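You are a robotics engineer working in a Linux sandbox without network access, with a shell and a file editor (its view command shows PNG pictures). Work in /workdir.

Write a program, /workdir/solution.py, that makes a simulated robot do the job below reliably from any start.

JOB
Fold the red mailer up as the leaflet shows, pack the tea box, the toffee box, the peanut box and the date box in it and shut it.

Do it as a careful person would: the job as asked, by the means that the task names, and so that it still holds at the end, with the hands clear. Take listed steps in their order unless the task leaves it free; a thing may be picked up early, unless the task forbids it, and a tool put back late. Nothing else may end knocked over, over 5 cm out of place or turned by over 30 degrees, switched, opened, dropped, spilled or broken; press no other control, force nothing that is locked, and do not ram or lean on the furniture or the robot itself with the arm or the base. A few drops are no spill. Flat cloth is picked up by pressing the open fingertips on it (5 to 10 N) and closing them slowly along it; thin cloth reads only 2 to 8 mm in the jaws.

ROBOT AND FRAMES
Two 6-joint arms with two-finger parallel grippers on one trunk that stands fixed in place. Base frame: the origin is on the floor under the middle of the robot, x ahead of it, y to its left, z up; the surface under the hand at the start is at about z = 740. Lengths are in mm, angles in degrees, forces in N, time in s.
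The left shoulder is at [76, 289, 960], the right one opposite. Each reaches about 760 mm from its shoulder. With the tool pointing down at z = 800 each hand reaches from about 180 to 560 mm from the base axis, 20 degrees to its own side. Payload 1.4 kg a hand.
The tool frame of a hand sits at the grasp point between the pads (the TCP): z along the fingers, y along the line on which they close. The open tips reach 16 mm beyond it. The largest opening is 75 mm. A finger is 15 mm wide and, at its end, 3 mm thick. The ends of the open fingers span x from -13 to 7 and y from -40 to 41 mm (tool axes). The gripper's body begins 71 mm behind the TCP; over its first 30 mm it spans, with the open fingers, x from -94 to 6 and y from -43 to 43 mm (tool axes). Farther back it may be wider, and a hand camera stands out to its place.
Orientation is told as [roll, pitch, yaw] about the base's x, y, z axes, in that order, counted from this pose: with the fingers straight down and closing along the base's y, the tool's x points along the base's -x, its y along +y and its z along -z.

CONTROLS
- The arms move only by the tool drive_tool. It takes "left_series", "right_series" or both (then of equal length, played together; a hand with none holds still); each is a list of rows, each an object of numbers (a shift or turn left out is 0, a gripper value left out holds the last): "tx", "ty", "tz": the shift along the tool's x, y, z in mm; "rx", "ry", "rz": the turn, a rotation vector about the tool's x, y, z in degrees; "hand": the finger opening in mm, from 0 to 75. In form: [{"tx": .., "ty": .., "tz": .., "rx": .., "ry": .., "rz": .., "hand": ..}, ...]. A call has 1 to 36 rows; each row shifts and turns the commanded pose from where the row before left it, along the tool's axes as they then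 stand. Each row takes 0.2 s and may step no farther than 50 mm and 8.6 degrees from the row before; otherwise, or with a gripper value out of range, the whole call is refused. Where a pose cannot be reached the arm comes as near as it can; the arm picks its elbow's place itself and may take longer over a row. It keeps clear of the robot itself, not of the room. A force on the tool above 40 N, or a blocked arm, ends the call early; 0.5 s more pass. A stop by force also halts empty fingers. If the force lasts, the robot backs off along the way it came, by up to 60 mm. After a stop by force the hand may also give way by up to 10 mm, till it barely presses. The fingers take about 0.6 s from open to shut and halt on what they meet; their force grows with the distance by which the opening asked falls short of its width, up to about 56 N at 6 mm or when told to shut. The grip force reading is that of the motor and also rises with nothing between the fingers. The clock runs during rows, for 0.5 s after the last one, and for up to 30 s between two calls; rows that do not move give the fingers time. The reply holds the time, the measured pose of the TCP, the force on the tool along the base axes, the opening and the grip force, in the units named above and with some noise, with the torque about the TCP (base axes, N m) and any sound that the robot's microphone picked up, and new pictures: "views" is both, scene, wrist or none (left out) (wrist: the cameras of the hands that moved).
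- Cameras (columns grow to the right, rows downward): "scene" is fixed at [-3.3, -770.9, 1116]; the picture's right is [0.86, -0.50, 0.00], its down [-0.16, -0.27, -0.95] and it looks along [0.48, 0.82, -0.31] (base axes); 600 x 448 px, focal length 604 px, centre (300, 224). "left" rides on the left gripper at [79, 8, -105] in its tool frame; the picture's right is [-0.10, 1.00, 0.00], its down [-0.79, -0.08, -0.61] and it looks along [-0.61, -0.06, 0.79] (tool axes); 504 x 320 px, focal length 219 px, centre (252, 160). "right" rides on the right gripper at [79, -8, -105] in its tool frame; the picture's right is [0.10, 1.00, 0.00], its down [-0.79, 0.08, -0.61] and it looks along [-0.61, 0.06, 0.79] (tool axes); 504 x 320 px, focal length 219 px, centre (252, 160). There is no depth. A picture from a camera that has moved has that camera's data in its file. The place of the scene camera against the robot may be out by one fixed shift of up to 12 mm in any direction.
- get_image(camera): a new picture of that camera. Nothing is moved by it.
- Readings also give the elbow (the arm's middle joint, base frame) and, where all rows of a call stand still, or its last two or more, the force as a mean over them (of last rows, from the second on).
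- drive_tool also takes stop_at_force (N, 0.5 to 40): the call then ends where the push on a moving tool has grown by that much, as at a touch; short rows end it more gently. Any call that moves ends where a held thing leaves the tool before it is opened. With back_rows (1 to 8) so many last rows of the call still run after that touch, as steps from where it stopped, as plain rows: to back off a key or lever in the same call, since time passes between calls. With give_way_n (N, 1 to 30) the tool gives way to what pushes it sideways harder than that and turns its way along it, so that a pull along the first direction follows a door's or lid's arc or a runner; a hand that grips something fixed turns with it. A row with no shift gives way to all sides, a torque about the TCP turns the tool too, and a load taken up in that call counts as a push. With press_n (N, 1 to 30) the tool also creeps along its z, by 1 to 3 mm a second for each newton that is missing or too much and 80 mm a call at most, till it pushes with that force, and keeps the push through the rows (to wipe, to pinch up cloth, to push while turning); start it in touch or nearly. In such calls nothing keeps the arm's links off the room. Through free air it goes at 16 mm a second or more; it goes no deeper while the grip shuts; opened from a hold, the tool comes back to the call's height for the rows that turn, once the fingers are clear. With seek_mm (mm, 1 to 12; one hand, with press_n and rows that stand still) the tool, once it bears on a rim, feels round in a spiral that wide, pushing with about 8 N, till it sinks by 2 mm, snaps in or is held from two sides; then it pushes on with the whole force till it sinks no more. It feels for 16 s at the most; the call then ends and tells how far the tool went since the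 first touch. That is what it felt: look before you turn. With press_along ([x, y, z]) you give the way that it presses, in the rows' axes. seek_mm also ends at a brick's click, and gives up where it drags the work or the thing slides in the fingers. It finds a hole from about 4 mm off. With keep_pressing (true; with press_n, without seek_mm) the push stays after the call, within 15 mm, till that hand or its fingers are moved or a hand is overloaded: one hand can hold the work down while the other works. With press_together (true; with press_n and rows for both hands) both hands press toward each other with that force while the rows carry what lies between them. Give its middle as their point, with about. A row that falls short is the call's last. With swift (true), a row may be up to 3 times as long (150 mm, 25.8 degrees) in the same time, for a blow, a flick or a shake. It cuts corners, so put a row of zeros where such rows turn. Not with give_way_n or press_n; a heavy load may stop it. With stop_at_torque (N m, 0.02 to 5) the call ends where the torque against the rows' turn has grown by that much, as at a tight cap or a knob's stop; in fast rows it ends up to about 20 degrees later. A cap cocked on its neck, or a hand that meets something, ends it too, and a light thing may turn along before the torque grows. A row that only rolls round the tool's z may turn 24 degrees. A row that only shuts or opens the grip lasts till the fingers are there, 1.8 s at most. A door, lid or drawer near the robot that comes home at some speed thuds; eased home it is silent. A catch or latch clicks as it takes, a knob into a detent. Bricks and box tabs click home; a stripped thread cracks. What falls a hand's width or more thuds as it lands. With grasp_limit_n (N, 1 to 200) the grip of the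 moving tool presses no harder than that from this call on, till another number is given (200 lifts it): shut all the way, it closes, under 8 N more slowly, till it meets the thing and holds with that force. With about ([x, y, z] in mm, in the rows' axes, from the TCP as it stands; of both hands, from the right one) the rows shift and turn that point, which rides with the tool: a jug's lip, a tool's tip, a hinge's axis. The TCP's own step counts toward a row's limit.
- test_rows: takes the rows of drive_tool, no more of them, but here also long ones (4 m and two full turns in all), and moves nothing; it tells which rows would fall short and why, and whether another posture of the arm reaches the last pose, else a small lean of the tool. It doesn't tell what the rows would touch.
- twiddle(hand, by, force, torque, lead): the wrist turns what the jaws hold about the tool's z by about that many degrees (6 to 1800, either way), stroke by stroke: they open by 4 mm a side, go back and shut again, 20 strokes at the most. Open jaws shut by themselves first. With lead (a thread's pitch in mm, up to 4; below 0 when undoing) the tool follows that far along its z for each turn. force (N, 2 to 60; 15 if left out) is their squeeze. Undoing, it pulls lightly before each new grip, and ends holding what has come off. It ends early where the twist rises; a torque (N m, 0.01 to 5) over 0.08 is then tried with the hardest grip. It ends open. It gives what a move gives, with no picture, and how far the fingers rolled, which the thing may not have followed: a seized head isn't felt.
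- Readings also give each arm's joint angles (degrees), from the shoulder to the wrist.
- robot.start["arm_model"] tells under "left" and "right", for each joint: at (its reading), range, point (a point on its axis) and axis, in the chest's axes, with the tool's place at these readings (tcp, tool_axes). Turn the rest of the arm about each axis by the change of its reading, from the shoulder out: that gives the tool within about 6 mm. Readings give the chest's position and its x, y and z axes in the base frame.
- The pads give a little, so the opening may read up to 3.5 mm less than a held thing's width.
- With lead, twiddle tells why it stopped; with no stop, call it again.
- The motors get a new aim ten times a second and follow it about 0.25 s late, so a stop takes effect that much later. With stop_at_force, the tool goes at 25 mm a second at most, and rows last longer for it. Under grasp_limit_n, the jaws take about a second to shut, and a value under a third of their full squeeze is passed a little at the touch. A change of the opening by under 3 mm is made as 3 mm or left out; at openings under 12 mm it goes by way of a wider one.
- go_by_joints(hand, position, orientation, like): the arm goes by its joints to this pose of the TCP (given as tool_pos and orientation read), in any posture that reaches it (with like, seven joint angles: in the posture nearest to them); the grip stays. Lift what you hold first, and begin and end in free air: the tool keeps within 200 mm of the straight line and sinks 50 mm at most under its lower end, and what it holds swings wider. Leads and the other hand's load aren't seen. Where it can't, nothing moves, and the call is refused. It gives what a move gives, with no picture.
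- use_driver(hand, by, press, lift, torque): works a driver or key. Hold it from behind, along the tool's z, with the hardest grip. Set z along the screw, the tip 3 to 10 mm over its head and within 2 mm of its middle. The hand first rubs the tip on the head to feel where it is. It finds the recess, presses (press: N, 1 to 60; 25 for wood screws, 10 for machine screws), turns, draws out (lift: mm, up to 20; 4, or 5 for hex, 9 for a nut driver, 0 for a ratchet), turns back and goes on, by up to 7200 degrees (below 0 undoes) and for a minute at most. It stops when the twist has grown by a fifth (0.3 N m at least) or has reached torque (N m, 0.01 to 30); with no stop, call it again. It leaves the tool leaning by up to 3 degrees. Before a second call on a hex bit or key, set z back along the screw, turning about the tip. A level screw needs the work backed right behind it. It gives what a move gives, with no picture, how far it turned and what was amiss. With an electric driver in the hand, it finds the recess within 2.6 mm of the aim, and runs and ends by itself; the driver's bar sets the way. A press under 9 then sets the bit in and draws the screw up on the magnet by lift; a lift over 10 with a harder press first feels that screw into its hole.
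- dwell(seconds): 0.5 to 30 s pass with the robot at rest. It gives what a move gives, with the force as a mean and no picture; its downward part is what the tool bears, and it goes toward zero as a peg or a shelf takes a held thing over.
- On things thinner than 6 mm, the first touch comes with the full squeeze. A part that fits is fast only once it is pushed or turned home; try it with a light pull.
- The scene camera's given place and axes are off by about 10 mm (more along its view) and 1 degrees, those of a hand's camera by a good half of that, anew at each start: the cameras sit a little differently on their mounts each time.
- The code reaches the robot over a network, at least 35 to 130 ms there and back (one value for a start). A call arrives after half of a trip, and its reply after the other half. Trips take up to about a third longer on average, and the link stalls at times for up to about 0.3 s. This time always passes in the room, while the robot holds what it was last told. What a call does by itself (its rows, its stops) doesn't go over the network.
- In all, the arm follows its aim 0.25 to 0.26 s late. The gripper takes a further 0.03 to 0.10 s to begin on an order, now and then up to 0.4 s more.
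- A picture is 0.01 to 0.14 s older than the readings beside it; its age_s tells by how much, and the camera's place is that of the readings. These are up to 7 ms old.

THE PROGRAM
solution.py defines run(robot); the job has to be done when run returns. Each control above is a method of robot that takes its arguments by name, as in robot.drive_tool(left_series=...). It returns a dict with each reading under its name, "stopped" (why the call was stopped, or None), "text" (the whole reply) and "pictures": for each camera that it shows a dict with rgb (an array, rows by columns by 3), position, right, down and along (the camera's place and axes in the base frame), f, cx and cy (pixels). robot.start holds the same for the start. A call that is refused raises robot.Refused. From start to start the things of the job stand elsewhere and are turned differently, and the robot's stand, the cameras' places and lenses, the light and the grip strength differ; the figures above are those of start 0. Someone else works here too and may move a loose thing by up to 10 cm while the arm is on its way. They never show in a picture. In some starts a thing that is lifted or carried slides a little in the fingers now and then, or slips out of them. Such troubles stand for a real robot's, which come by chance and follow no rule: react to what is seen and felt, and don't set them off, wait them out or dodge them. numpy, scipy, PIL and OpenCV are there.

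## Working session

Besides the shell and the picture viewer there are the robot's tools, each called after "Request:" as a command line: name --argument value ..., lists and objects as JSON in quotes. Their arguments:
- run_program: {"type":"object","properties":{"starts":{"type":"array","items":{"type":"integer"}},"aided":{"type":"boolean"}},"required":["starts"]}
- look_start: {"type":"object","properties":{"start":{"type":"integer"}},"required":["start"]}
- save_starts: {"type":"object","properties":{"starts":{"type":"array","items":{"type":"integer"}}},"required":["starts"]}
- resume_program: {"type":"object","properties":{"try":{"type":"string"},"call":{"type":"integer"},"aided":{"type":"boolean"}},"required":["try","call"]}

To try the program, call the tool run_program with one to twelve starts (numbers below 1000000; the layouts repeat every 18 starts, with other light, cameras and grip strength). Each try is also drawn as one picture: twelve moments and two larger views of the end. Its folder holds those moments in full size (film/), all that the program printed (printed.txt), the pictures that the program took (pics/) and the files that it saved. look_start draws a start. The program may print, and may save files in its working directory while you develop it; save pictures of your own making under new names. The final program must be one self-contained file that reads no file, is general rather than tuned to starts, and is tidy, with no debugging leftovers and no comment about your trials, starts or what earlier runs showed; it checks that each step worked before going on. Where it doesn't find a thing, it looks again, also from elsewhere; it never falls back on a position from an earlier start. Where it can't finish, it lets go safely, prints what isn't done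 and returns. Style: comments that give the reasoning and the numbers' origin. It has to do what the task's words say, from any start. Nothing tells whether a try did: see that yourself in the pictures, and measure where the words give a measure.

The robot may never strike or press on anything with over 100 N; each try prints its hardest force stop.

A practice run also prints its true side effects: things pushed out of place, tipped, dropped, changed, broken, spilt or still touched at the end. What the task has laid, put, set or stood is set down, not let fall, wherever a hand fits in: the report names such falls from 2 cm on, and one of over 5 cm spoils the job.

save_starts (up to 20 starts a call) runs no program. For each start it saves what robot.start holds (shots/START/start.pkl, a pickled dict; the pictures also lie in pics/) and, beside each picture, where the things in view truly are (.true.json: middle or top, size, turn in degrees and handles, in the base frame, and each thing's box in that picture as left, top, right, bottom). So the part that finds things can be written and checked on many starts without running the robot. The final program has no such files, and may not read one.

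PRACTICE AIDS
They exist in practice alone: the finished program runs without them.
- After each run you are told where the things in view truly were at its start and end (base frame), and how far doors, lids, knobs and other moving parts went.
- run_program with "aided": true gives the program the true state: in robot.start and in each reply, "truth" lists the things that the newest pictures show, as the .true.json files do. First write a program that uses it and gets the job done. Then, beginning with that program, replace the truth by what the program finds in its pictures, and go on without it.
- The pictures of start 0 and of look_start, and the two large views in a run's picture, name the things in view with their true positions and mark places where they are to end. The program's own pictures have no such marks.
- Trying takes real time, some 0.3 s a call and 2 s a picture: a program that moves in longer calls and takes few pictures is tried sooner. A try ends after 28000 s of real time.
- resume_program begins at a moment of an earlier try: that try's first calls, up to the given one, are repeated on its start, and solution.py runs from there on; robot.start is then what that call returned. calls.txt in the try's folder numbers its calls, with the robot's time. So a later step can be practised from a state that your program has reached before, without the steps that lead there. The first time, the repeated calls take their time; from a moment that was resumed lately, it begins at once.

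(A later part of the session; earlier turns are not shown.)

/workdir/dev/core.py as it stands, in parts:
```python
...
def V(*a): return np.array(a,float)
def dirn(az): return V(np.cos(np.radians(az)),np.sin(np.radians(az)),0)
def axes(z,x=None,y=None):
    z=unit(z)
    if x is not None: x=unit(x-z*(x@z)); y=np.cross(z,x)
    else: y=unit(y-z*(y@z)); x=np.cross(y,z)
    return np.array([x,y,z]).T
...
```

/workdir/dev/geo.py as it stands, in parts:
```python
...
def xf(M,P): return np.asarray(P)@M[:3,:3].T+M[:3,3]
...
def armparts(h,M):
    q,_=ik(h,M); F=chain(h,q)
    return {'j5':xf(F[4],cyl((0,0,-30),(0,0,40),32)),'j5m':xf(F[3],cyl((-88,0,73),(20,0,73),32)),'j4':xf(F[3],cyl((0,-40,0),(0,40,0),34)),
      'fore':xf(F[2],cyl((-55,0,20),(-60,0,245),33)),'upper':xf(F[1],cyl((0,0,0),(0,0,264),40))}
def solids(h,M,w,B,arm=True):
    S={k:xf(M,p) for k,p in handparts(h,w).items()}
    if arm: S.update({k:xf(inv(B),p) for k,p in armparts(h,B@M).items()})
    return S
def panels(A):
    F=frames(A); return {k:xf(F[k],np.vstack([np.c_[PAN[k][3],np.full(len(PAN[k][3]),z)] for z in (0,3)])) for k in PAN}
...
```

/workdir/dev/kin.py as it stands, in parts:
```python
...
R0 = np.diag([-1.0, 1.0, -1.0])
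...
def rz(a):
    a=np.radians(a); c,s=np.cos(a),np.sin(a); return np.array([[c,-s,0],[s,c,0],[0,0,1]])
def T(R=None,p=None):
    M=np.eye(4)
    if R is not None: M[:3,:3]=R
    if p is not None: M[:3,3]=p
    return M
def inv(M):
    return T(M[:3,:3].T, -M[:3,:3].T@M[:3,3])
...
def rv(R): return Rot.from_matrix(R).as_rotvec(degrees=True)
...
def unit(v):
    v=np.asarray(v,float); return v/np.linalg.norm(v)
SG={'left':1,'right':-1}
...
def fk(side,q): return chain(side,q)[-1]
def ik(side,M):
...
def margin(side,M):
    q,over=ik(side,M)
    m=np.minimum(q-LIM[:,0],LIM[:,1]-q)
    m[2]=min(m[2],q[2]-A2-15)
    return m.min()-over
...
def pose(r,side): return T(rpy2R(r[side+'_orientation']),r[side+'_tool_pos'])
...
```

View /workdir/tmp/scenes0.png

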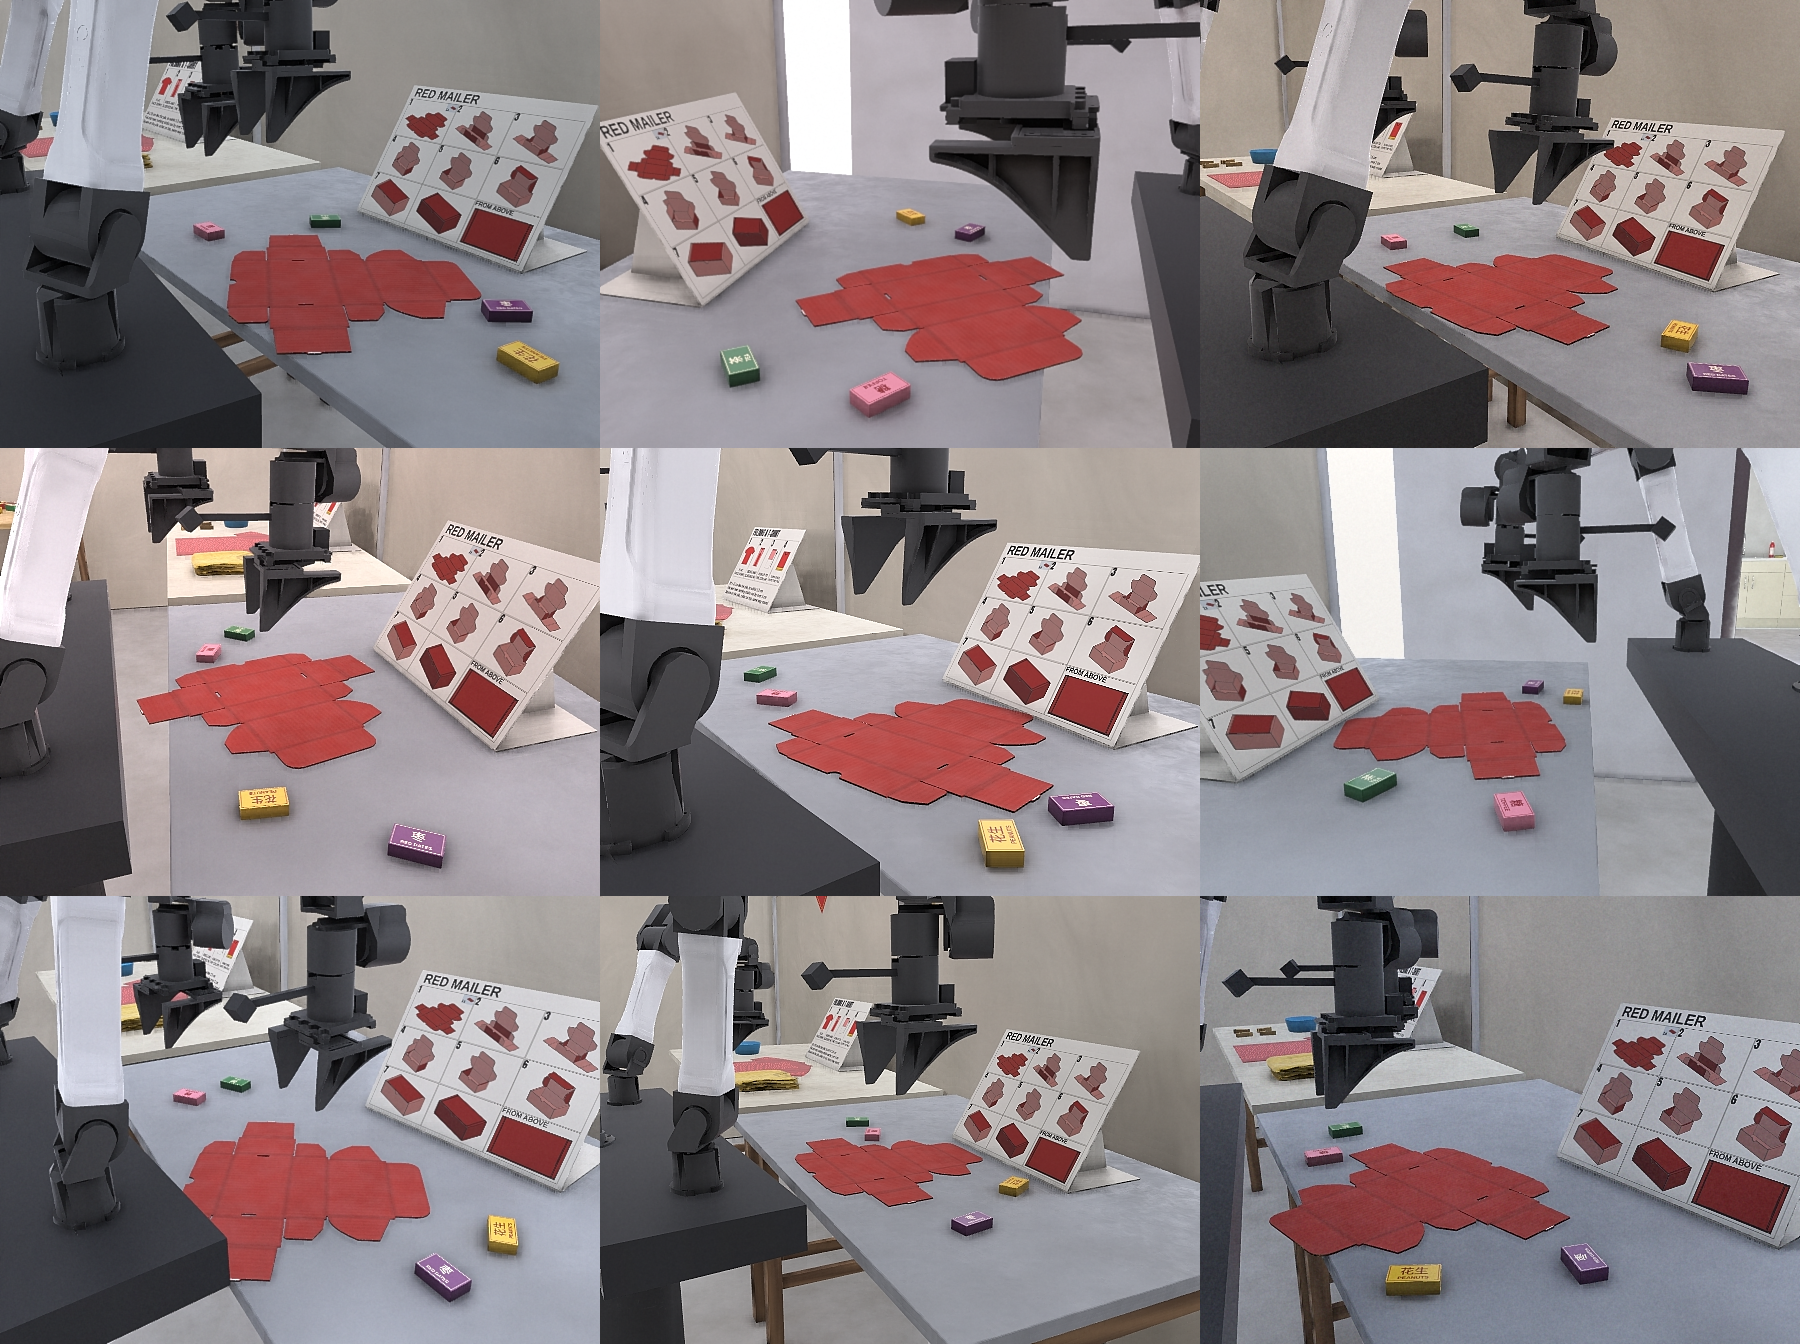

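```bash
cd /workdir && python3 tmp/fit.py; cat tmp/half.py; python3 - <<'E'
import pickle,glob,numpy as np
np.set_printoptions(precision=1,suppress=True,linewidth=170)
for n in range(18):
    s=pickle.load(open(f'/workdir/shots/{n}/start.pkl','rb')); P=s['pictures']
    print(n,[ (P[k]['f'],P[k]['rgb'].shape[:2]) for k in P],P['scene']['position'],s['chest position'],s['chest axes'][0],s['left_tool_pos'],s['right_tool_pos'])
E
```

```text
left 0 [ 1.04  0.19  0.36 -1.03  2.26  1.05  0.26 -0.19 -0.05 -2.8  -0.19 -4.98  0.    0.    0.    0.    0.    0.  ] 
 rms [0.27 0.35 0.26 1.41 1.42 1.45]
left 1 [ 0.98 -0.73 -0.66 -0.78  2.29  1.    0.26 -0.23 -0.07 -3.15 -1.34 -3.2  -0.    0.07  0.22  0.34 -0.3   0.  ] 
 rms [0.21 0.33 0.27 1.44 1.2  1.23]
[-0.26  0.69 -0.12 -2.24  1.14  1.34] [32.  24.2 93.3 62.2 89.9 -2.5] [ 0.    7.55  4.5   0.01  0.   -0.  ]
[ 0.05  0.42 -0.09 -0.47 -0.63 -0.1 ] [34.4 37.4 84.4 58.1 90.  -0.4] [ 0.    8.94  4.41  0.   -0.    0.  ]
[ 0.5   0.08 -0.27  0.05 -0.03  0.37] [ 39.1  37.1  90.6  52.7  89.9 -45.5] [ 0.    8.75  4.25 -0.01  0.    0.  ]
[ 0.35 -0.14  0.13  0.01 -1.81 -0.67] [30.  36.8 91.1 52.2 90.  44.6] [ 0.    8.72  4.25 -0.    0.    0.  ]
[ 0.14  0.28 -0.06  0.62 -0.48  0.15] [35.9 32.3 93.6 34.8 90.7  1.2] [ 0.    8.82  4.83  0.52 -0.01 -0.  ]
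[-0.03 -0.41 -0.12  2.3  -2.85 -3.2 ] [ 42.   31.  106.3  13.6  93.5 -53.7] [ 0.    8.53  4.69  0.76 -0.03 -0.  ]
[ 0.01 -0.55  0.47  2.95 -0.3   1.12] [ 31.3  30.4 107.   12.9  88.3  56.6] [ 0.    8.47  4.7   0.78  0.02 -0.  ]
[-0.33 -0.13 -0.06 -0.83  0.27  0.61] [26.7 39.1 87.3 28.3 90.2  1.5] [ 0.    9.67  4.97  0.67 -0.    0.  ]
[ 0.05  0.04  0.4  -0.51  0.23 -0.76] [23.5 43.6 82.7 18.8 89.3 -1. ] [ 0.   10.34  5.2   0.9   0.01 -0.  ]
[-0.12 -0.09 -0.33 -2.69  0.51 -1.76] [18.7 42.6 80.8 56.7 89.6 -1.2] [ 0.    9.42  4.37 -0.    0.    0.  ]
[-0.02  0.05 -0.6   0.03  0.73 -0.59] [ 24.7  35.5  93.   52.1  89.7 -75.1] [ 0.    8.55  4.22 -0.02  0.    0.  ]
[ 0.05  0.49  0.06 -1.29  0.42  0.6 ] [30.7 44.9 83.4 71.4 91.5 -4.2] [ 0.    8.98  3.71 -0.53 -0.02  0.  ]
[ 0.03 -0.15  0.18  0.17  0.58 -0.2 ] [ 18.6  21.9 120.4   6.3  65.1 -34. ] [0.   7.27 4.49 0.79 0.23 0.  ]
[-0.02  0.08  0.15  0.89  1.23 -0.35] [ 16.1  26.4 111.3  21.8  54.9 -57. ] [0.   7.73 4.42 0.51 0.34 0.  ]
[-0.22 -0.33  0.17  0.97 -2.43  2.  ] [ 44.7  20.2 117.9  19.6 110.5  40.5] [ 0.    7.05  4.47  0.58 -0.21  0.  ]
right 0 [ 0.99  1.47 -1.63  0.98  2.59 -3.04  0.08 -0.42 -0.34 -1.32  2.84  2.1   0.    0.    0.    0.    0.    0.  ] 
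 rms [0.3  0.3  0.31 1.99 1.93 1.5 ]
right 1 [ 0.94  1.41 -2.71  1.14  2.54 -3.06  0.11 -0.43 -0.39 -1.    1.67  3.65 -0.   -0.02  0.22  0.44 -0.37  0.  ] 
 rms [0.21 0.31 0.35 1.8  1.7  1.3 ]
[-0.31 -0.54  0.29  0.94  0.71  0.93] [38.3 30.7 83.7 65.4 90.   3.4] [ 0.    8.34  4.54  0.01  0.   -0.  ]
[ 0.17 -0.22  0.02  0.52 -0.91  0.34] [39.6 44.7 71.9 63.5 89.9  4.6] [ 0.    9.75  4.5  -0.    0.    0.  ]
[ 0.43 -0.19  0.65 -2.15 -0.96 -0.44] [ 44.4  44.2  78.6  57.9  90.1 -40.5] [ 0.    9.57  4.37 -0.02 -0.   -0.  ]
[ 0.16 -0.03 -0.19  0.79 -1.74 -1.46] [35.7 43.1 80.5 57.2 90.  50.3] [ 0.    9.44  4.35 -0.02  0.    0.  ]
[ 0.12 -0.26 -0.07 -1.52 -0.6   0.35] [41.  39.  82.8 39.  92.2  6. ] [ 0.    9.62  4.93  0.52 -0.02  0.  ]
[-0.1   0.41  0.15 -1.4  -4.92 -4.2 ] [ 46.9  37.7  95.4  18.   96.  -49.5] [ 0.    9.4   4.84  0.76 -0.06  0.  ]
[ 0.12  0.7  -0.26 -4.03 -0.1   0.41] [37.2 35.6 98.8 16.1 91.2 61.6] [ 0.    9.15  4.81  0.77 -0.01  0.  ]
[-0.17 -0.03  0.39  0.52  0.3   0.75] [32.2 44.7 77.5 32.7 92.7  6.3] [ 0.   10.31  5.07  0.67 -0.03 -0.  ]
[ 0.1  -0.31 -0.41  1.96  1.09 -0.49] [28.8 48.5 74.  22.7 92.2  3.3] [ 0.   10.88  5.29  0.9  -0.02  0.  ]
[-0.38  0.02 -0.27  3.5   0.96  0.75] [24.9 47.3 72.7 60.5 90.3  4.8] [ 0.    9.91  4.43 -0.01 -0.    0.  ]
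[-0.22  0.28  0.69 -0.64  1.53 -0.56] [ 30.9  40.5  85.2  54.9  90.1 -68.9] [ 0.    9.14  4.3  -0.02 -0.    0.  ]
[ 0.06  0.13  0.13 -0.16  1.06 -0.69] [36.5 51.4 71.5 76.9 89.9  1.5] [ 0.    9.68  3.85 -0.53  0.   -0.  ]
[ 0.09  0.07 -0.35  1.37  0.26 -0.04] [ 25.8  25.4 116.2   4.4  69.1 -27.3] [ 0.    7.79  4.59  0.85  0.19 -0.  ]
[-0.   -0.07 -0.4   0.16  1.17  0.17] [ 23.2  28.9 107.9  18.4  57.6 -49.6] [ 0.    8.17  4.56  0.62  0.31 -0.  ]
[-0.17  0.31  0.04 -1.87 -2.87  1.51] [ 50.   27.2 107.1  25.1 112.5  45.8] [ 0.    7.99  4.58  0.54 -0.23  0.  ]
half=[(0,-101.8),(7,-104.6),(10,-111.8),(90,-111.8),(90,-110.3),(110,-109.7),(135,-95),(135,-59),(131,-55),(131,-53),(153,-53),(154,-49.3),(161,-49),(218,-46),(218,46),(161,49),(154,49.3),(153,53),(131,53),(131,55),(135,59),(135,95),(110,109.7),(90,110.3),(86,114.5),(93,117),(102,122.5),(112,131.5),(122,143.5),(132,157),(132,186.5),(83,204),(82,211.5),(76,212),(76,248),(73,257),(67,263.5),(58,266.6),(0,266.6)]
0 [(603.5, (448, 600)), (218.6, (320, 504)), (218.6, (320, 504))] [  -3.3 -770.9 1116. ] [-0.0, 0.1, 960.0] [1.0, -0.0005, 0.0] [320.1, 93.1, 953.0] [306.4, -132.1, 1009.2]
1 [(615.4, (448, 600)), (218.6, (320, 504)), (218.6, (320, 504))] [ 252.1  892.6 1153.2] [-0.1, -0.0, 960.1] [1.0, -0.0005, 0.0] [259.0, 469.7, 1021.7] [311.7, -119.7, 994.9]
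2 [(585.2, (448, 600)), (218.6, (320, 504)), (218.6, (320, 504))] [ -87.3 -749.6 1061.1] [0.1, 0.3, 960.1] [1.0, -0.0004, 0.0] [309.1, 124.5, 974.2] [365.2, -226.1, 952.3]
3 [(538.4, (448, 600)), (218.6, (320, 504)), (218.6, (320, 504))] [ 184.3 -858.2 1191.8] [0.1, -0.2, 960.0] [1.0, 0.0, 0.0] [252.4, 107.8, 1020.5] [357.3, -169.3, 952.4]
4 [(615.4, (448, 600)), (218.6, (320, 504)), (218.6, (320, 504))] [ -22.1 -699.8 1054.7] [-0.1, 0.1, 960.0] [1.0, 0.0, 0.0] [274.5, 447.7, 1002.9] [332.1, -212.9, 993.3]
5 [(517.1, (448, 600)), (218.6, (320, 504)), (218.6, (320, 504))] [ 315.5  724.2 1048.3] [0.1, -0.2, 959.9] [1.0, 0.0, 0.0] [273.8, 17.3, 952.1] [372.8, -316.6, 951.5]
6 [(545.2, (448, 600)), (218.6, (320, 504)), (218.6, (320, 504))] [ -54.  -858.8 1226. ] [0.0, -0.0, 960.0] [1.0, -0.0003, 0.0] [274.4, 3.0, 953.3] [330.1, -333.3, 952.4]
7 [(615.4, (448, 600)), (218.6, (320, 504)), (218.6, (320, 504))] [ -146.3 -1133.6  1160.5] [-0.0, -0.0, 959.9] [1.0, -0.0005, 0.0] [347.3, 501.2, 950.4] [248.6, -481.4, 1025.0]
8 [(613.8, (448, 600)), (218.6, (320, 504)), (218.6, (320, 504))] [ 220.6 -786.2 1117.8] [0.0, 0.1, 960.1] [1.0, 0.0, 0.0] [344.4, 197.1, 951.4] [269.6, -41.4, 953.1]
9 [(586.4, (448, 600)), (218.6, (320, 504)), (218.6, (320, 504))] [  37.2  707.1 1207.4] [0.0, 0.1, 959.9] [1.0, -0.0002, 0.0] [312.6, 115.4, 1001.0] [252.1, -477.6, 983.8]
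10 [(615.4, (448, 600)), (218.6, (320, 504)), (218.6, (320, 504))] [  47.7 -831.8 1137. ] [0.1, 0.1, 960.0] [1.0, -0.0003, 0.0] [321.5, 98.5, 952.4] [328.1, -211.8, 952.7]
11 [(562.4, (448, 600)), (218.6, (320, 504)), (218.6, (320, 504))] [ 227.4 -835.4 1176.2] [-0.1, -0.1, 959.9] [1.0, 0.0, 0.0] [287.1, 426.4, 951.6] [344.7, -275.6, 979.5]
12 [(615.4, (448, 600)), (218.6, (320, 504)), (218.6, (320, 504))] [  -6.4  949.5 1347. ] [0.1, 0.0, 960.0] [1.0, -0.0002, 0.0] [321.9, 93.9, 951.0] [352.9, -176.6, 947.7]
13 [(525.9, (448, 600)), (218.6, (320, 504)), (218.6, (320, 504))] [   2.4  685.  1189. ] [0.1, -0.0, 959.9] [1.0, -0.0001, 0.0] [309.8, 123.4, 951.9] [301.3, -142.9, 999.8]
14 [(615.4, (448, 600)), (218.6, (320, 504)), (218.6, (320, 504))] [  90.2 1167.4 1187.4] [-0.1, 0.0, 960.1] [1.0, -0.0003, 0.0] [312.9, 114.4, 953.1] [256.9, -95.8, 1012.6]
15 [(490.6, (448, 600)), (218.6, (320, 504)), (218.6, (320, 504))] [ 534.2  665.5 1271.1] [-0.0, 0.1, 960.0] [1.0, 0.0, 0.0] [324.1, 89.0, 952.6] [280.6, -571.9, 954.1]
16 [(615.4, (448, 600)), (218.6, (320, 504)), (218.6, (320, 504))] [ 143.8  890.2 1078.7] [-0.1, -0.1, 959.8] [1.0, 0.0, 0.0] [305.8, 140.6, 1007.3] [264.0, -464.6, 1003.2]
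17 [(615.4, (448, 600)), (218.6, (320, 504)), (218.6, (320, 504))] [  63.7  877.4 1080.8] [-0.3, -0.0, 960.0] [1.0, -0.0001, 0.0] [308.9, 126.9, 1008.6] [269.7, -450.8, 1007.4]
```

```bash
cd /workdir && cat > solution.py <<'E'
import sys; sys.path.insert(0,'/workdir/dev')
from core import *
import geo
def run(robot):
    t0=time.time(); r=robot.start; rng=np.random.default_rng(int(r['left_tool_pos'][0]*10)); out=[dict(r=r)]
    Q={h:ik(h,pose(r,h))[0] for h in SG}
    m=[t for t in r['truth'] if t['name']=='red mailer'][0]; B=T(rz(m['yaw']+90),[*m['centre'][:2],740])
    P=geo.xf(B,np.vstack(list(geo.panels({}).values())))
    def go(h,qs,op=75,pic=False):
        rows=[]
        for q in qs:
            a=Q[h]; n=1
            while 1:
                Ms=[fk(h,x) for x in np.linspace(a,q,n+1)]; D=[inv(u)@v for u,v in zip(Ms,Ms[1:])]
                if max(max(np.linalg.norm(d[:3,3])/45,np.linalg.norm(rv(d[:3,:3]))/8) for d in D)<1: break
                n+=1
            rows+=[dict(zip(('tx','ty','tz','rx','ry','rz','hand'),map(float,[*d[:3,3],*rv(d[:3,:3]),op]))) for d in D]; Q[h]=q
        rows+=[dict(hand=op)]*2
        for k in range(0,len(rows),36): r=robot.drive_tool(**{h+'_series':rows[k:k+36]},**({'views':'wrist'} if pic and k+36>=len(rows) else {}))
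        out.append(dict(h=h,qs=qs,r=r,op=op))
        if r['stopped']: print(r['text'])
    park={h:ik(h,T(R0,[270,380*SG[h],960]))[0] for h in SG}
    try:
        for h in SG: go(h,[park[h]])
        for h in SG:
            c=robot.start['pictures'][h]; X=inv(pose(robot.start,h))@T(np.array([c['right'],c['down'],c['along']]).T,c['position'])
            def ok(q):
                M=fk(h,q); S=np.vstack(list(geo.solids(h,M,75,np.eye(4),False).values())); A=geo.armparts(h,M); W=np.vstack([S,A['j5'],A['j4'],A['j5m']])
                return S[:,2].min()>785 and W[:,0].max()<590 and not ((W[:,0]<175)&(W[:,2]<930)).any() and W[:,0].min()>120 and (W[:,1]*SG[h]).min()>-190
            L=[]
            for i in range(20000):
                R=axes(V(-np.tan(rng.uniform(-.8,.35)),-np.tan(rng.uniform(-.3,.95))*SG[h],-1),x=dirn(180-SG[h]*rng.uniform(-50,100)))
                C=R@X[:3,:3]; aim=geo.xf(B,[40,0,0])+rng.normal(0,40,3)*[1,1,0]; v=unit(C@[0,-.25,1])
                if v[2]>-.5: continue
                M=T(R,aim-v*rng.uniform(220,330)-R@X[:3,3])
                if margin(h,M)>10 and ok(ik(h,M)[0]): L.append(ik(h,M)[0])
                if len(L)==22: break
            first=True
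            while L:
                L.sort(key=lambda q:-np.abs(q-Q[h]).max()); q=L.pop()
                if not all(ok(x) for x in np.linspace(Q[h],q,6)[1:-1]): continue
                for k in range(6 if first else 1):
                    s=rng.choice([-1,1],6) if k%2==0 else -s
                    go(h,[q-s*2.5,q-s*2.5,q-s*1.2,q-s*.4,q],75 if first else int(rng.choice([75,75,40,0])),True)
                first=False
            go(h,[ik(h,T(None,[0,0,40])@fk(h,Q[h]))[0],park[h]])
    finally:
        pickle.dump(out,open('cal.pkl','wb')); print(t0%10000,time.time()%10000)
E
cat > tmp/fake.py <<'E'
import sys,os,pickle; sys.path.insert(0,'/workdir'); import solution,json
os.chdir('/workdir/tmp')
class F:
    def __init__(s,n):
        s.start=pickle.load(open(f'/workdir/shots/{n}/start.pkl','rb')); s.start['truth']=json.load(open(f'/workdir/shots/{n}/pics/000_scene.true.json'))['things']; s.n=0; s.t=0
    def drive_tool(s,**k): s.n+='views' in k; s.t+=.6+.2*len(list(k.values())[0]); return dict(stopped=None)
for n in (17,0,2,9,12,14): f=F(n); solution.run(f); print(f.n,f.t)
E
python3 tmp/fake.py
```

```text
5005.688372135162 5006.00763964653
51 139.00000000000003
5006.008988142014 5006.364301681519
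51 145.0
5006.3667669296265 5006.753331184387
54 154.00000000000006
5006.756559610367 5007.120403051376
54 148.60000000000005
5007.1235909461975 5007.497763872147
54 148.79999999999995
5007.4998779296875 5007.894652843475
53 153.79999999999995
```

Request:
run_program --starts '[17,0,2,9,12,14]' --aided true

```text
start 17: the program ran to its end; ended at 137 s after 55 calls; force stops 0; side effects: none; picture: runs/045_start17/film.png
truly, at the start (base frame, mm): red mailer middle [432.0, 25.0, 741.0], turned -90.0 degrees; tea box middle [442.0, 459.0, 749.0], turned -10.0 degrees; red mailer inside top [436.0, 25.0, 743.0], turned -90.0 degrees; toffee box middle [561.0, 333.0, 749.0], turned 17.0 degrees; peanut box middle [483.0, -364.0, 749.0], turned -113.0 degrees; date box middle [665.0, -302.0, 749.0], turned 169.0 degrees; red mailer left front ear middle [352.0, 137.0, 741.0], turned to -0.0 degrees (shut 90.0, open 0.0); red mailer front wall middle [351.0, 25.0, 741.0], turned to 0.0 degrees (shut 90.0, open 0.0); red mailer left outer wall middle [433.0, 149.0, 741.0], turned to -0.0 degrees (shut 90.0, open 0.0); red mailer left wall top middle [433.0, 182.0, 741.0], turned to -0.0 degrees (shut 90.0, open 0.0); red mailer left inner wall middle [433.0, 215.0, 741.0], turned to -0.0 degrees (shut 90.0, open 0.0); red mailer left back ear middle [513.0, 137.0, 741.0], turned to 0.0 degrees (shut 90.0, open 0.0); red mailer right front ear middle [351.0, -88.0, 741.0], turned to -0.0 degrees (shut 90.0, open 0.0); red mailer back wall middle [514.0, 24.0, 741.0], turned to -0.0 degrees (shut 90.0, open 0.0); red mailer right outer wall middle [432.0, -99.0, 741.0], turned to -0.0 degrees (shut 90.0, open 0.0); red mailer left lid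 wing middle [595.0, 128.0, 741.0], turned to 0.0 degrees (shut 90.0, open 0.0)
truly, at the end (base frame, mm): red mailer middle [432.0, 25.0, 741.0], turned -90.0 degrees; tea box middle [442.0, 459.0, 749.0], turned -10.0 degrees; red mailer inside top [436.0, 25.0, 743.0], turned -90.0 degrees; toffee box middle [561.0, 333.0, 749.0], turned 17.0 degrees; peanut box middle [483.0, -364.0, 749.0], turned -113.0 degrees; date box middle [665.0, -302.0, 749.0], turned 169.0 degrees; red mailer left inner wall middle [433.0, 215.0, 741.0], turned to -0.0 degrees (shut 90.0, open 0.0); red mailer left front ear middle [352.0, 137.0, 741.0], turned to -0.0 degrees (shut 90.0, open 0.0); red mailer left wall top middle [433.0, 182.0, 741.0], turned to -0.0 degrees (shut 90.0, open 0.0); red mailer right inner wall middle [432.0, -166.0, 741.0], turned to -0.0 degrees (shut 90.0, open 0.0); red mailer left outer wall middle [433.0, 149.0, 741.0], turned to -0.0 degrees (shut 90.0, open 0.0); red mailer right wall top middle [432.0, -133.0, 741.0], turned to -0.0 degrees (shut 90.0, open 0.0); red mailer right front ear middle [351.0, -88.0, 741.0], turned to -0.0 degrees (shut 90.0, open 0.0); red mailer right outer wall middle [432.0, -99.0, 741.0], turned to -0.0 degrees (shut 90.0, open 0.0); red mailer left back ear middle [513.0, 137.0, 741.0], turned to 0.0 degrees (shut 90.0, open 0.0); red mailer front wall middle [351.0, 25.0, 741.0], turned to 0.0 degrees (shut 90.0, open 0.0)
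truly, parts that move: red mailer left front ear turns from 90 (shut) to 0 (open) degrees: -0 at the start, -0 to -0 on the way, -0 at the end; red mailer front wall turns from 90 (shut) to 0 (open) degrees: 0 at the start, 0 to 0 on the way, 0 at the end; red mailer left outer wall turns from 90 (shut) to 0 (open) degrees: -0 at the start, -0 to -0 on the way, -0 at the end; red mailer left wall top turns from 90 (shut) to 0 (open) degrees: -0 at the start, -0 to -0 on the way, -0 at the end; red mailer left inner wall turns from 90 (shut) to 0 (open) degrees: -0 at the start, -0 to -0 on the way, -0 at the end; red mailer left back ear turns from 90 (shut) to 0 (open) degrees: 0 at the start, 0 to 0 on the way, 0 at the end; red mailer right front ear turns from 90 (shut) to 0 (open) degrees: -0 at the start, -0 to -0 on the way, -0 at the end; red mailer back wall turns from 90 (shut) to 0 (open) degrees: -0 at the start, -0 to -0 on the way, -0 at the end
5038.48041844368 5219.308485031128

start 0: the program ran to its end; ended at 144 s after 55 calls; force stops 0; side effects: none; picture: runs/045_start0/film.png
truly, at the start (base frame, mm): red mailer middle [434.0, -33.0, 741.0], turned -116.0 degrees; tea box middle [622.0, 195.0, 749.0], turned 154.0 degrees; red mailer inside top [438.0, -34.0, 743.0], turned -116.0 degrees; toffee box middle [391.0, 245.0, 749.0], turned -84.0 degrees; peanut box middle [538.0, -379.0, 749.0], turned 90.0 degrees; date box middle [623.0, -273.0, 749.0], turned -30.0 degrees; red mailer front wall middle [361.0, 4.0, 741.0], turned to 0.0 degrees (shut 90.0, open 0.0); red mailer left front ear middle [412.0, 104.0, 741.0], turned to -0.0 degrees (shut 90.0, open 0.0); red mailer right front ear middle [312.0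, -98.0, 741.0], turned to -0.0 degrees (shut 90.0, open 0.0); red mailer left outer wall middle [489.0, 78.0, 741.0], turned to -0.0 degrees (shut 90.0, open 0.0); red mailer right wall top middle [364.0, -174.0, 741.0], turned to -0.0 degrees (shut 90.0, open 0.0); red mailer right outer wall middle [379.0, -144.0, 741.0], turned to -0.0 degrees (shut 90.0, open 0.0); red mailer right inner wall middle [349.0, -204.0, 741.0], turned to -0.0 degrees (shut 90.0, open 0.0); red mailer left wall top middle [504.0, 109.0, 741.0], turned to -0.0 degrees (shut 90.0, open 0.0); red mailer left inner wall middle [519.0, 138.0, 741.0], turned to -0.0 degrees (shut 90.0, open 0.0); red mailer right back ear middle [456.0, -169.0, 741.0], turned to 0.0 degrees (shut 90.0, open 0.0)
truly, at the end (base frame, mm): red mailer middle [434.0, -33.0, 741.0], turned -116.0 degrees; tea box middle [622.0, 195.0, 749.0], turned 154.0 degrees; red mailer inside top [438.0, -34.0, 743.0], turned -116.0 degrees; toffee box middle [391.0, 245.0, 749.0], turned -84.0 degrees; peanut box middle [538.0, -379.0, 749.0], turned 90.0 degrees; date box middle [623.0, -273.0, 749.0], turned -30.0 degrees; red mailer right inner wall middle [349.0, -204.0, 741.0], turned to -0.0 degrees (shut 90.0, open 0.0); red mailer right wall top middle [364.0, -174.0, 741.0], turned to -0.0 degrees (shut 90.0, open 0.0); red mailer right outer wall middle [379.0, -144.0, 741.0], turned to -0.0 degrees (shut 90.0, open 0.0); red mailer right back ear middle [456.0, -169.0, 741.0], turned to 0.0 degrees (shut 90.0, open 0.0); red mailer right front ear middle [312.0, -98.0, 741.0], turned to -0.0 degrees (shut 90.0, open 0.0); red mailer left front ear middle [412.0, 104.0, 741.0], turned to -0.0 degrees (shut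 90.0, open 0.0); red mailer right lid wing middle [533.0, -198.0, 741.0], turned to 0.0 degrees (shut 90.0, open 0.0); red mailer left inner wall middle [519.0, 138.0, 741.0], turned to -0.0 degrees (shut 90.0, open 0.0); red mailer left wall top middle [504.0, 109.0, 741.0], turned to -0.0 degrees (shut 90.0, open 0.0); red mailer left outer wall middle [489.0, 78.0, 741.0], turned to -0.0 degrees (shut 90.0, open 0.0)
truly, parts that move: red mailer front wall turns from 90 (shut) to 0 (open) degrees: 0 at the start, 0 to 0 on the way, 0 at the end; red mailer left front ear turns from 90 (shut) to 0 (open) degrees: -0 at the start, -0 to -0 on the way, -0 at the end; red mailer right front ear turns from 90 (shut) to 0 (open) degrees: -0 at the start, -0 to -0 on the way, -0 at the end; red mailer left outer wall turns from 90 (shut) to 0 (open) degrees: -0 at the start, -0 to -0 on the way, -0 at the end; red mailer right wall top turns from 90 (shut) to 0 (open) degrees: -0 at the start, -0 to -0 on the way, -0 at the end; red mailer right outer wall turns from 90 (shut) to 0 (open) degrees: -0 at the start, -0 to -0 on the way, -0 at the end; red mailer right inner wall turns from 90 (shut) to 0 (open) degrees: -0 at the start, -0 to -0 on the way, -0 at the end; red mailer left wall top turns from 90 (shut) to 0 (open) degrees: -0 at the start, -0 to -0 on the way, -0 at the end
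5038.820896148682 5225.3282697200775

start 2: the program ran to its end; ended at 155 s after 58 calls; force stops 0; side effects: none; picture: runs/045_start2/film.png
truly, at the start (base frame, mm): red mailer middle [455.0, -42.0, 741.0], turned -85.0 degrees; tea box middle [665.0, 293.0, 749.0], turned 81.0 degrees; red mailer inside top [459.0, -42.0, 743.0], turned -85.0 degrees; toffee box middle [482.0, 299.0, 749.0], turned -99.0 degrees; peanut box middle [557.0, -346.0, 749.0], turned -158.0 degrees; date box middle [489.0, -442.0, 749.0], turned -46.0 degrees; red mailer right front ear middle [384.0, -161.0, 741.0], turned to -0.0 degrees (shut 90.0, open 0.0); red mailer right inner wall middle [470.0, -233.0, 741.0], turned to -0.0 degrees (shut 90.0, open 0.0); red mailer right wall top middle [468.0, -200.0, 741.0], turned to -0.0 degrees (shut 90.0, open 0.0); red mailer right outer wall middle [465.0, -166.0, 741.0], turned to -0.0 degrees (shut 90.0, open 0.0); red mailer left front ear middle [365.0, 63.0, 741.0], turned to -0.0 degrees (shut 90.0, open 0.0); red mailer left inner wall middle [439.0, 148.0, 741.0], turned to -0.0 degrees (shut 90.0, open 0.0); red mailer left wall top middle [442.0, 115.0, 741.0], turned to -0.0 degrees (shut 90.0, open 0.0); red mailer left outer wall middle [445.0, 81.0, 741.0], turned to -0.0 degrees (shut 90.0, open 0.0); red mailer front wall middle [373.0, -49.0, 741.0], turned to 0.0 degrees (shut 90.0, open 0.0); red mailer right back ear middle [544.0, -148.0, 741.0], turned to 0.0 degrees (shut 90.0, open 0.0)
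truly, at the end (base frame, mm): red mailer middle [455.0, -42.0, 741.0], turned -85.0 degrees; tea box middle [665.0, 293.0, 749.0], turned 81.0 degrees; red mailer inside top [459.0, -42.0, 743.0], turned -85.0 degrees; toffee box middle [482.0, 299.0, 749.0], turned -99.0 degrees; peanut box middle [557.0, -346.0, 749.0], turned -158.0 degrees; date box middle [489.0, -442.0, 749.0], turned -46.0 degrees; red mailer right front ear middle [384.0, -161.0, 741.0], turned to -0.0 degrees (shut 90.0, open 0.0); red mailer right inner wall middle [470.0, -233.0, 741.0], turned to -0.0 degrees (shut 90.0, open 0.0); red mailer right wall top middle [468.0, -200.0, 741.0], turned to -0.0 degrees (shut 90.0, open 0.0); red mailer right outer wall middle [465.0, -166.0, 741.0], turned to -0.0 degrees (shut 90.0, open 0.0); red mailer left inner wall middle [439.0, 148.0, 741.0], turned to -0.0 degrees (shut 90.0, open 0.0); red mailer left wall top middle [442.0, 115.0, 741.0], turned to -0.0 degrees (shut 90.0, open 0.0); red mailer left front ear middle [365.0, 63.0, 741.0], turned to -0.0 degrees (shut 90.0, open 0.0); red mailer front wall middle [373.0, -49.0, 741.0], turned to 0.0 degrees (shut 90.0, open 0.0); red mailer left outer wall middle [445.0, 81.0, 741.0], turned to -0.0 degrees (shut 90.0, open 0.0); red mailer right back ear middle [544.0, -148.0, 741.0], turned to 0.0 degrees (shut 90.0, open 0.0)
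truly, parts that move: red mailer right front ear turns from 90 (shut) to 0 (open) degrees: -0 at the start, -0 to -0 on the way, -0 at the end; red mailer right inner wall turns from 90 (shut) to 0 (open) degrees: -0 at the start, -0 to -0 on the way, -0 at the end; red mailer right wall top turns from 90 (shut) to 0 (open) degrees: -0 at the start, -0 to -0 on the way, -0 at the end; red mailer right outer wall turns from 90 (shut) to 0 (open) degrees: -0 at the start, -0 to -0 on the way, -0 at the end; red mailer left front ear turns from 90 (shut) to 0 (open) degrees: -0 at the start, -0 to -0 on the way, -0 at the end; red mailer left inner wall turns from 90 (shut) to 0 (open) degrees: -0 at the start, -0 to -0 on the way, -0 at the end; red mailer left wall top turns from 90 (shut) to 0 (open) degrees: -0 at the start, -0 to -0 on the way, -0 at the end; red mailer left outer wall turns from 90 (shut) to 0 (open) degrees: -0 at the start, -0 to -0 on the way, -0 at the end
5038.830093383789 5233.812193393707

start 9: the program ran to its end; ended at 147 s after 58 calls; force stops 0; side effects: none; picture: runs/045_start9/film.png
truly, at the start (base frame, mm): red mailer middle [378.0, -16.0, 741.0], turned -99.0 degrees; tea box middle [537.0, 165.0, 749.0], turned -163.0 degrees; red mailer inside top [382.0, -17.0, 743.0], turned -99.0 degrees; toffee box middle [404.0, 340.0, 749.0], turned 132.0 degrees; peanut box middle [458.0, -345.0, 749.0], turned -135.0 degrees; date box middle [596.0, -315.0, 749.0], turned -150.0 degrees; red mailer left front ear middle [316.0, 108.0, 741.0], turned to -0.0 degrees (shut 90.0, open 0.0); red mailer left outer wall middle [397.0, 107.0, 741.0], turned to -0.0 degrees (shut 90.0, open 0.0); red mailer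 left wall top middle [403.0, 140.0, 741.0], turned to -0.0 degrees (shut 90.0, open 0.0); red mailer left inner wall middle [408.0, 173.0, 741.0], turned to -0.0 degrees (shut 90.0, open 0.0); red mailer front wall middle [298.0, -3.0, 741.0], turned to 0.0 degrees (shut 90.0, open 0.0); red mailer left back ear middle [475.0, 83.0, 741.0], turned to 0.0 degrees (shut 90.0, open 0.0); red mailer back wall middle [460.0, -29.0, 741.0], turned to -0.0 degrees (shut 90.0, open 0.0); red mailer right front ear middle [281.0, -115.0, 741.0], turned to -0.0 degrees (shut 90.0, open 0.0); red mailer left lid wing middle [555.0, 62.0, 741.0], turned to 0.0 degrees (shut 90.0, open 0.0); red mailer right outer wall middle [359.0, -138.0, 741.0], turned to -0.0 degrees (shut 90.0, open 0.0)
truly, at the end (base frame, mm): red mailer middle [378.0, -16.0, 741.0], turned -99.0 degrees; tea box middle [537.0, 165.0, 749.0], turned -163.0 degrees; red mailer inside top [382.0, -17.0, 743.0], turned -99.0 degrees; toffee box middle [404.0, 340.0, 749.0], turned 132.0 degrees; peanut box middle [458.0, -345.0, 749.0], turned -135.0 degrees; date box middle [596.0, -315.0, 749.0], turned -150.0 degrees; red mailer right inner wall middle [349.0, -204.0, 741.0], turned to -0.0 degrees (shut 90.0, open 0.0); red mailer right wall top middle [354.0, -172.0, 741.0], turned to -0.0 degrees (shut 90.0, open 0.0); red mailer left inner wall middle [408.0, 173.0, 741.0], turned to -0.0 degrees (shut 90.0, open 0.0); red mailer right outer wall middle [359.0, -138.0, 741.0], turned to -0.0 degrees (shut 90.0, open 0.0); red mailer right front ear middle [281.0, -115.0, 741.0], turned to -0.0 degrees (shut 90.0, open 0.0); red mailer left wall top middle [403.0, 140.0, 741.0], turned to -0.0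 degrees (shut 90.0, open 0.0); red mailer left front ear middle [316.0, 108.0, 741.0], turned to -0.0 degrees (shut 90.0, open 0.0); red mailer right back ear middle [441.0, -139.0, 741.0], turned to 0.0 degrees (shut 90.0, open 0.0); red mailer left outer wall middle [397.0, 107.0, 741.0], turned to -0.0 degrees (shut 90.0, open 0.0); red mailer right lid wing middle [523.0, -144.0, 741.0], turned to 0.0 degrees (shut 90.0, open 0.0)
truly, parts that move: red mailer left front ear turns from 90 (shut) to 0 (open) degrees: -0 at the start, -0 to -0 on the way, -0 at the end; red mailer left outer wall turns from 90 (shut) to 0 (open) degrees: -0 at the start, -0 to -0 on the way, -0 at the end; red mailer left wall top turns from 90 (shut) to 0 (open) degrees: -0 at the start, -0 to -0 on the way, -0 at the end; red mailer left inner wall turns from 90 (shut) to 0 (open) degrees: -0 at the start, -0 to -0 on the way, -0 at the end; red mailer front wall turns from 90 (shut) to 0 (open) degrees: 0 at the start, 0 to 0 on the way, 0 at the end; red mailer left back ear turns from 90 (shut) to 0 (open) degrees: 0 at the start, 0 to 0 on the way, 0 at the end; red mailer back wall turns from 90 (shut) to 0 (open) degrees: -0 at the start, -0 to -0 on the way, -0 at the end; red mailer right front ear turns from 90 (shut) to 0 (open) degrees: -0 at the start, -0 to -0 on the way, -0 at the end
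5060.02760887146 5248.763793706894

start 12: the program ran to its end; ended at 148 s after 58 calls; force stops 0; side effects: none; picture: runs/045_start12/film.png
truly, at the start (base frame, mm): red mailer middle [471.0, -69.0, 741.0], turned -64.0 degrees; tea box middle [452.0, 321.0, 749.0], turned 129.0 degrees; red mailer inside top [475.0, -68.0, 743.0], turned -64.0 degrees; toffee box middle [686.0, 220.0, 749.0], turned 27.0 degrees; peanut box middle [328.0, -327.0, 749.0], turned 25.0 degrees; date box middle [444.0, -396.0, 749.0], turned 141.0 degrees; red mailer left inner wall middle [389.0, 103.0, 741.0], turned to -0.0 degrees (shut 90.0, open 0.0); red mailer left wall top middle [403.0, 73.0, 741.0], turned to -0.0 degrees (shut 90.0, open 0.0); red mailer front wall middle [397.0, -105.0, 741.0], turned to 0.0 degrees (shut 90.0, open 0.0); red mailer right front ear middle [447.0, -206.0, 741.0], turned to -0.0 degrees (shut 90.0, open 0.0); red mailer left front ear middle [350.0, -3.0, 741.0], turned to -0.0 degrees (shut 90.0, open 0.0); red mailer left outer wall middle [417.0, 43.0, 741.0], turned to -0.0 degrees (shut 90.0, open 0.0); red mailer right outer wall middle [524.0, -181.0, 741.0], turned to -0.0 degrees (shut 90.0, open 0.0); red mailer left back ear middle [495.0, 67.0, 741.0], turned to 0.0 degrees (shut 90.0, open 0.0); red mailer right wall top middle [539.0, -212.0, 741.0], turned to -0.0 degrees (shut 90.0, open 0.0); red mailer right inner wall middle [553.0, -241.0, 741.0], turned to -0.0 degrees (shut 90.0, open 0.0)
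truly, at the end (base frame, mm): red mailer middle [471.0, -69.0, 741.0], turned -64.0 degrees; tea box middle [452.0, 321.0, 749.0], turned 129.0 degrees; red mailer inside top [475.0, -68.0, 743.0], turned -64.0 degrees; toffee box middle [686.0, 220.0, 749.0], turned 27.0 degrees; peanut box middle [328.0, -327.0, 749.0], turned 25.0 degrees; date box middle [444.0, -396.0, 749.0], turned 141.0 degrees; red mailer right front ear middle [447.0, -206.0, 741.0], turned to -0.0 degrees (shut 90.0, open 0.0); red mailer front wall middle [397.0, -105.0, 741.0], turned to 0.0 degrees (shut 90.0, open 0.0); red mailer left inner wall middle [389.0, 103.0, 741.0], turned to -0.0 degrees (shut 90.0, open 0.0); red mailer right inner wall middle [553.0, -241.0, 741.0], turned to -0.0 degrees (shut 90.0, open 0.0); red mailer right wall top middle [539.0, -212.0, 741.0], turned to -0.0 degrees (shut 90.0, open 0.0); red mailer right outer wall middle [524.0, -181.0, 741.0], turned to -0.0 degrees (shut 90.0, open 0.0); red mailer left wall top middle [403.0, 73.0, 741.0], turned to -0.0 degrees (shut 90.0, open 0.0); red mailer left outer wall middle [417.0, 43.0, 741.0], turned to -0.0 degrees (shut 90.0, open 0.0); red mailer left front ear middle [350.0, -3.0, 741.0], turned to -0.0 degrees (shut 90.0, open 0.0); red mailer left back ear middle [495.0, 67.0, 741.0], turned to 0.0 degrees (shut 90.0, open 0.0)
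truly, parts that move: red mailer left inner wall turns from 90 (shut) to 0 (open) degrees: -0 at the start, -0 to -0 on the way, -0 at the end; red mailer left wall top turns from 90 (shut) to 0 (open) degrees: -0 at the start, -0 to -0 on the way, -0 at the end; red mailer front wall turns from 90 (shut) to 0 (open) degrees: 0 at the start, 0 to 0 on the way, 0 at the end; red mailer right front ear turns from 90 (shut) to 0 (open) degrees: -0 at the start, -0 to -0 on the way, -0 at the end; red mailer left front ear turns from 90 (shut) to 0 (open) degrees: -0 at the start, -0 to -0 on the way, -0 at the end; red mailer left outer wall turns from 90 (shut) to 0 (open) degrees: -0 at the start, -0 to -0 on the way, -0 at the end; red mailer right outer wall turns from 90 (shut) to 0 (open) degrees: -0 at the start, -0 to -0 on the way, -0 at the end; red mailer left back ear turns from 90 (shut) to 0 (open) degrees: 0 at the start, 0 to 0 on the way, 0 at the end
5060.020005226135 5244.714323997498

start 14: the program ran to its end; ended at 154 s after 57 calls; force stops 0; side effects: none; picture: runs/045_start14/film.png
truly, at the start (base frame, mm): red mailer middle [356.0, -9.0, 741.0], turned -88.0 degrees; tea box middle [311.0, 315.0, 749.0], turned -131.0 degrees; red mailer inside top [360.0, -9.0, 743.0], turned -88.0 degrees; toffee box middle [400.0, 381.0, 749.0], turned -79.0 degrees; peanut box middle [467.0, -283.0, 749.0], turned -171.0 degrees; date box middle [592.0, -320.0, 749.0], turned 107.0 degrees; red mailer left outer wall middle [352.0, 115.0, 741.0], turned to -0.0 degrees (shut 90.0, open 0.0); red mailer left front ear middle [272.0, 101.0, 741.0], turned to -0.0 degrees (shut 90.0, open 0.0); red mailer left wall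 top middle [351.0, 149.0, 741.0], turned to -0.0 degrees (shut 90.0, open 0.0); red mailer left inner wall middle [350.0, 182.0, 741.0], turned to -0.0 degrees (shut 90.0, open 0.0); red mailer left back ear middle [433.0, 106.0, 741.0], turned to 0.0 degrees (shut 90.0, open 0.0); red mailer front wall middle [274.0, -11.0, 741.0], turned to 0.0 degrees (shut 90.0, open 0.0); red mailer right front ear middle [278.0, -124.0, 741.0], turned to -0.0 degrees (shut 90.0, open 0.0); red mailer back wall middle [438.0, -7.0, 741.0], turned to -0.0 degrees (shut 90.0, open 0.0); red mailer right outer wall middle [359.0, -133.0, 741.0], turned to -0.0 degrees (shut 90.0, open 0.0); red mailer left lid wing middle [515.0, 100.0, 741.0], turned to 0.0 degrees (shut 90.0, open 0.0)
truly, at the end (base frame, mm): red mailer middle [356.0, -9.0, 741.0], turned -88.0 degrees; tea box middle [311.0, 315.0, 749.0], turned -131.0 degrees; red mailer inside top [360.0, -9.0, 743.0], turned -88.0 degrees; toffee box middle [400.0, 381.0, 749.0], turned -79.0 degrees; peanut box middle [467.0, -283.0, 749.0], turned -171.0 degrees; date box middle [592.0, -320.0, 749.0], turned 107.0 degrees; red mailer right inner wall middle [361.0, -200.0, 741.0], turned to -0.0 degrees (shut 90.0, open 0.0); red mailer left inner wall middle [350.0, 182.0, 741.0], turned to -0.0 degrees (shut 90.0, open 0.0); red mailer right wall top middle [360.0, -167.0, 741.0], turned to -0.0 degrees (shut 90.0, open 0.0); red mailer left wall top middle [351.0, 149.0, 741.0], turned to -0.0 degrees (shut 90.0, open 0.0); red mailer right front ear middle [278.0, -124.0, 741.0], turned to -0.0 degrees (shut 90.0, open 0.0); red mailer right outer wall middle [359.0, -133.0, 741.0], turned to -0.0 degrees (shut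 90.0, open 0.0); red mailer left outer wall middle [352.0, 115.0, 741.0], turned to -0.0 degrees (shut 90.0, open 0.0); red mailer left front ear middle [272.0, 101.0, 741.0], turned to -0.0 degrees (shut 90.0, open 0.0); red mailer left back ear middle [433.0, 106.0, 741.0], turned to 0.0 degrees (shut 90.0, open 0.0); red mailer right back ear middle [439.0, -119.0, 741.0], turned to 0.0 degrees (shut 90.0, open 0.0)
truly, parts that move: red mailer left outer wall turns from 90 (shut) to 0 (open) degrees: -0 at the start, -0 to -0 on the way, -0 at the end; red mailer left front ear turns from 90 (shut) to 0 (open) degrees: -0 at the start, -0 to -0 on the way, -0 at the end; red mailer left wall top turns from 90 (shut) to 0 (open) degrees: -0 at the start, -0 to -0 on the way, -0 at the end; red mailer left inner wall turns from 90 (shut) to 0 (open) degrees: -0 at the start, -0 to -0 on the way, -0 at the end; red mailer left back ear turns from 90 (shut) to 0 (open) degrees: 0 at the start, 0 to 0 on the way, 0 at the end; red mailer front wall turns from 90 (shut) to 0 (open) degrees: 0 at the start, 0 to 0 on the way, 0 at the end; red mailer right front ear turns from 90 (shut) to 0 (open) degrees: -0 at the start, -0 to -0 on the way, -0 at the end; red mailer back wall turns from 90 (shut) to 0 (open) degrees: -0 at the start, -0 to -0 on the way, -0 at the end
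5038.65989780426 5237.2518129348755
```

```bash
cd /workdir; tail -n3 runs/04[5-9]*/printed.txt runs/05*/printed.txt | cut -c1-300
```

```text
==> runs/045_start0/printed.txt <==
5038.820896148682 5225.3282697200775

==> runs/045_start12/printed.txt <==
5060.020005226135 5244.714323997498

==> runs/045_start14/printed.txt <==
5038.65989780426 5237.2518129348755

==> runs/045_start17/printed.txt <==
5038.48041844368 5219.308485031128

==> runs/045_start2/printed.txt <==
5038.830093383789 5233.812193393707

==> runs/045_start9/printed.txt <==
5060.02760887146 5248.763793706894tail: cannot open 'runs/05*/printed.txt' for reading: No such file or directory
```

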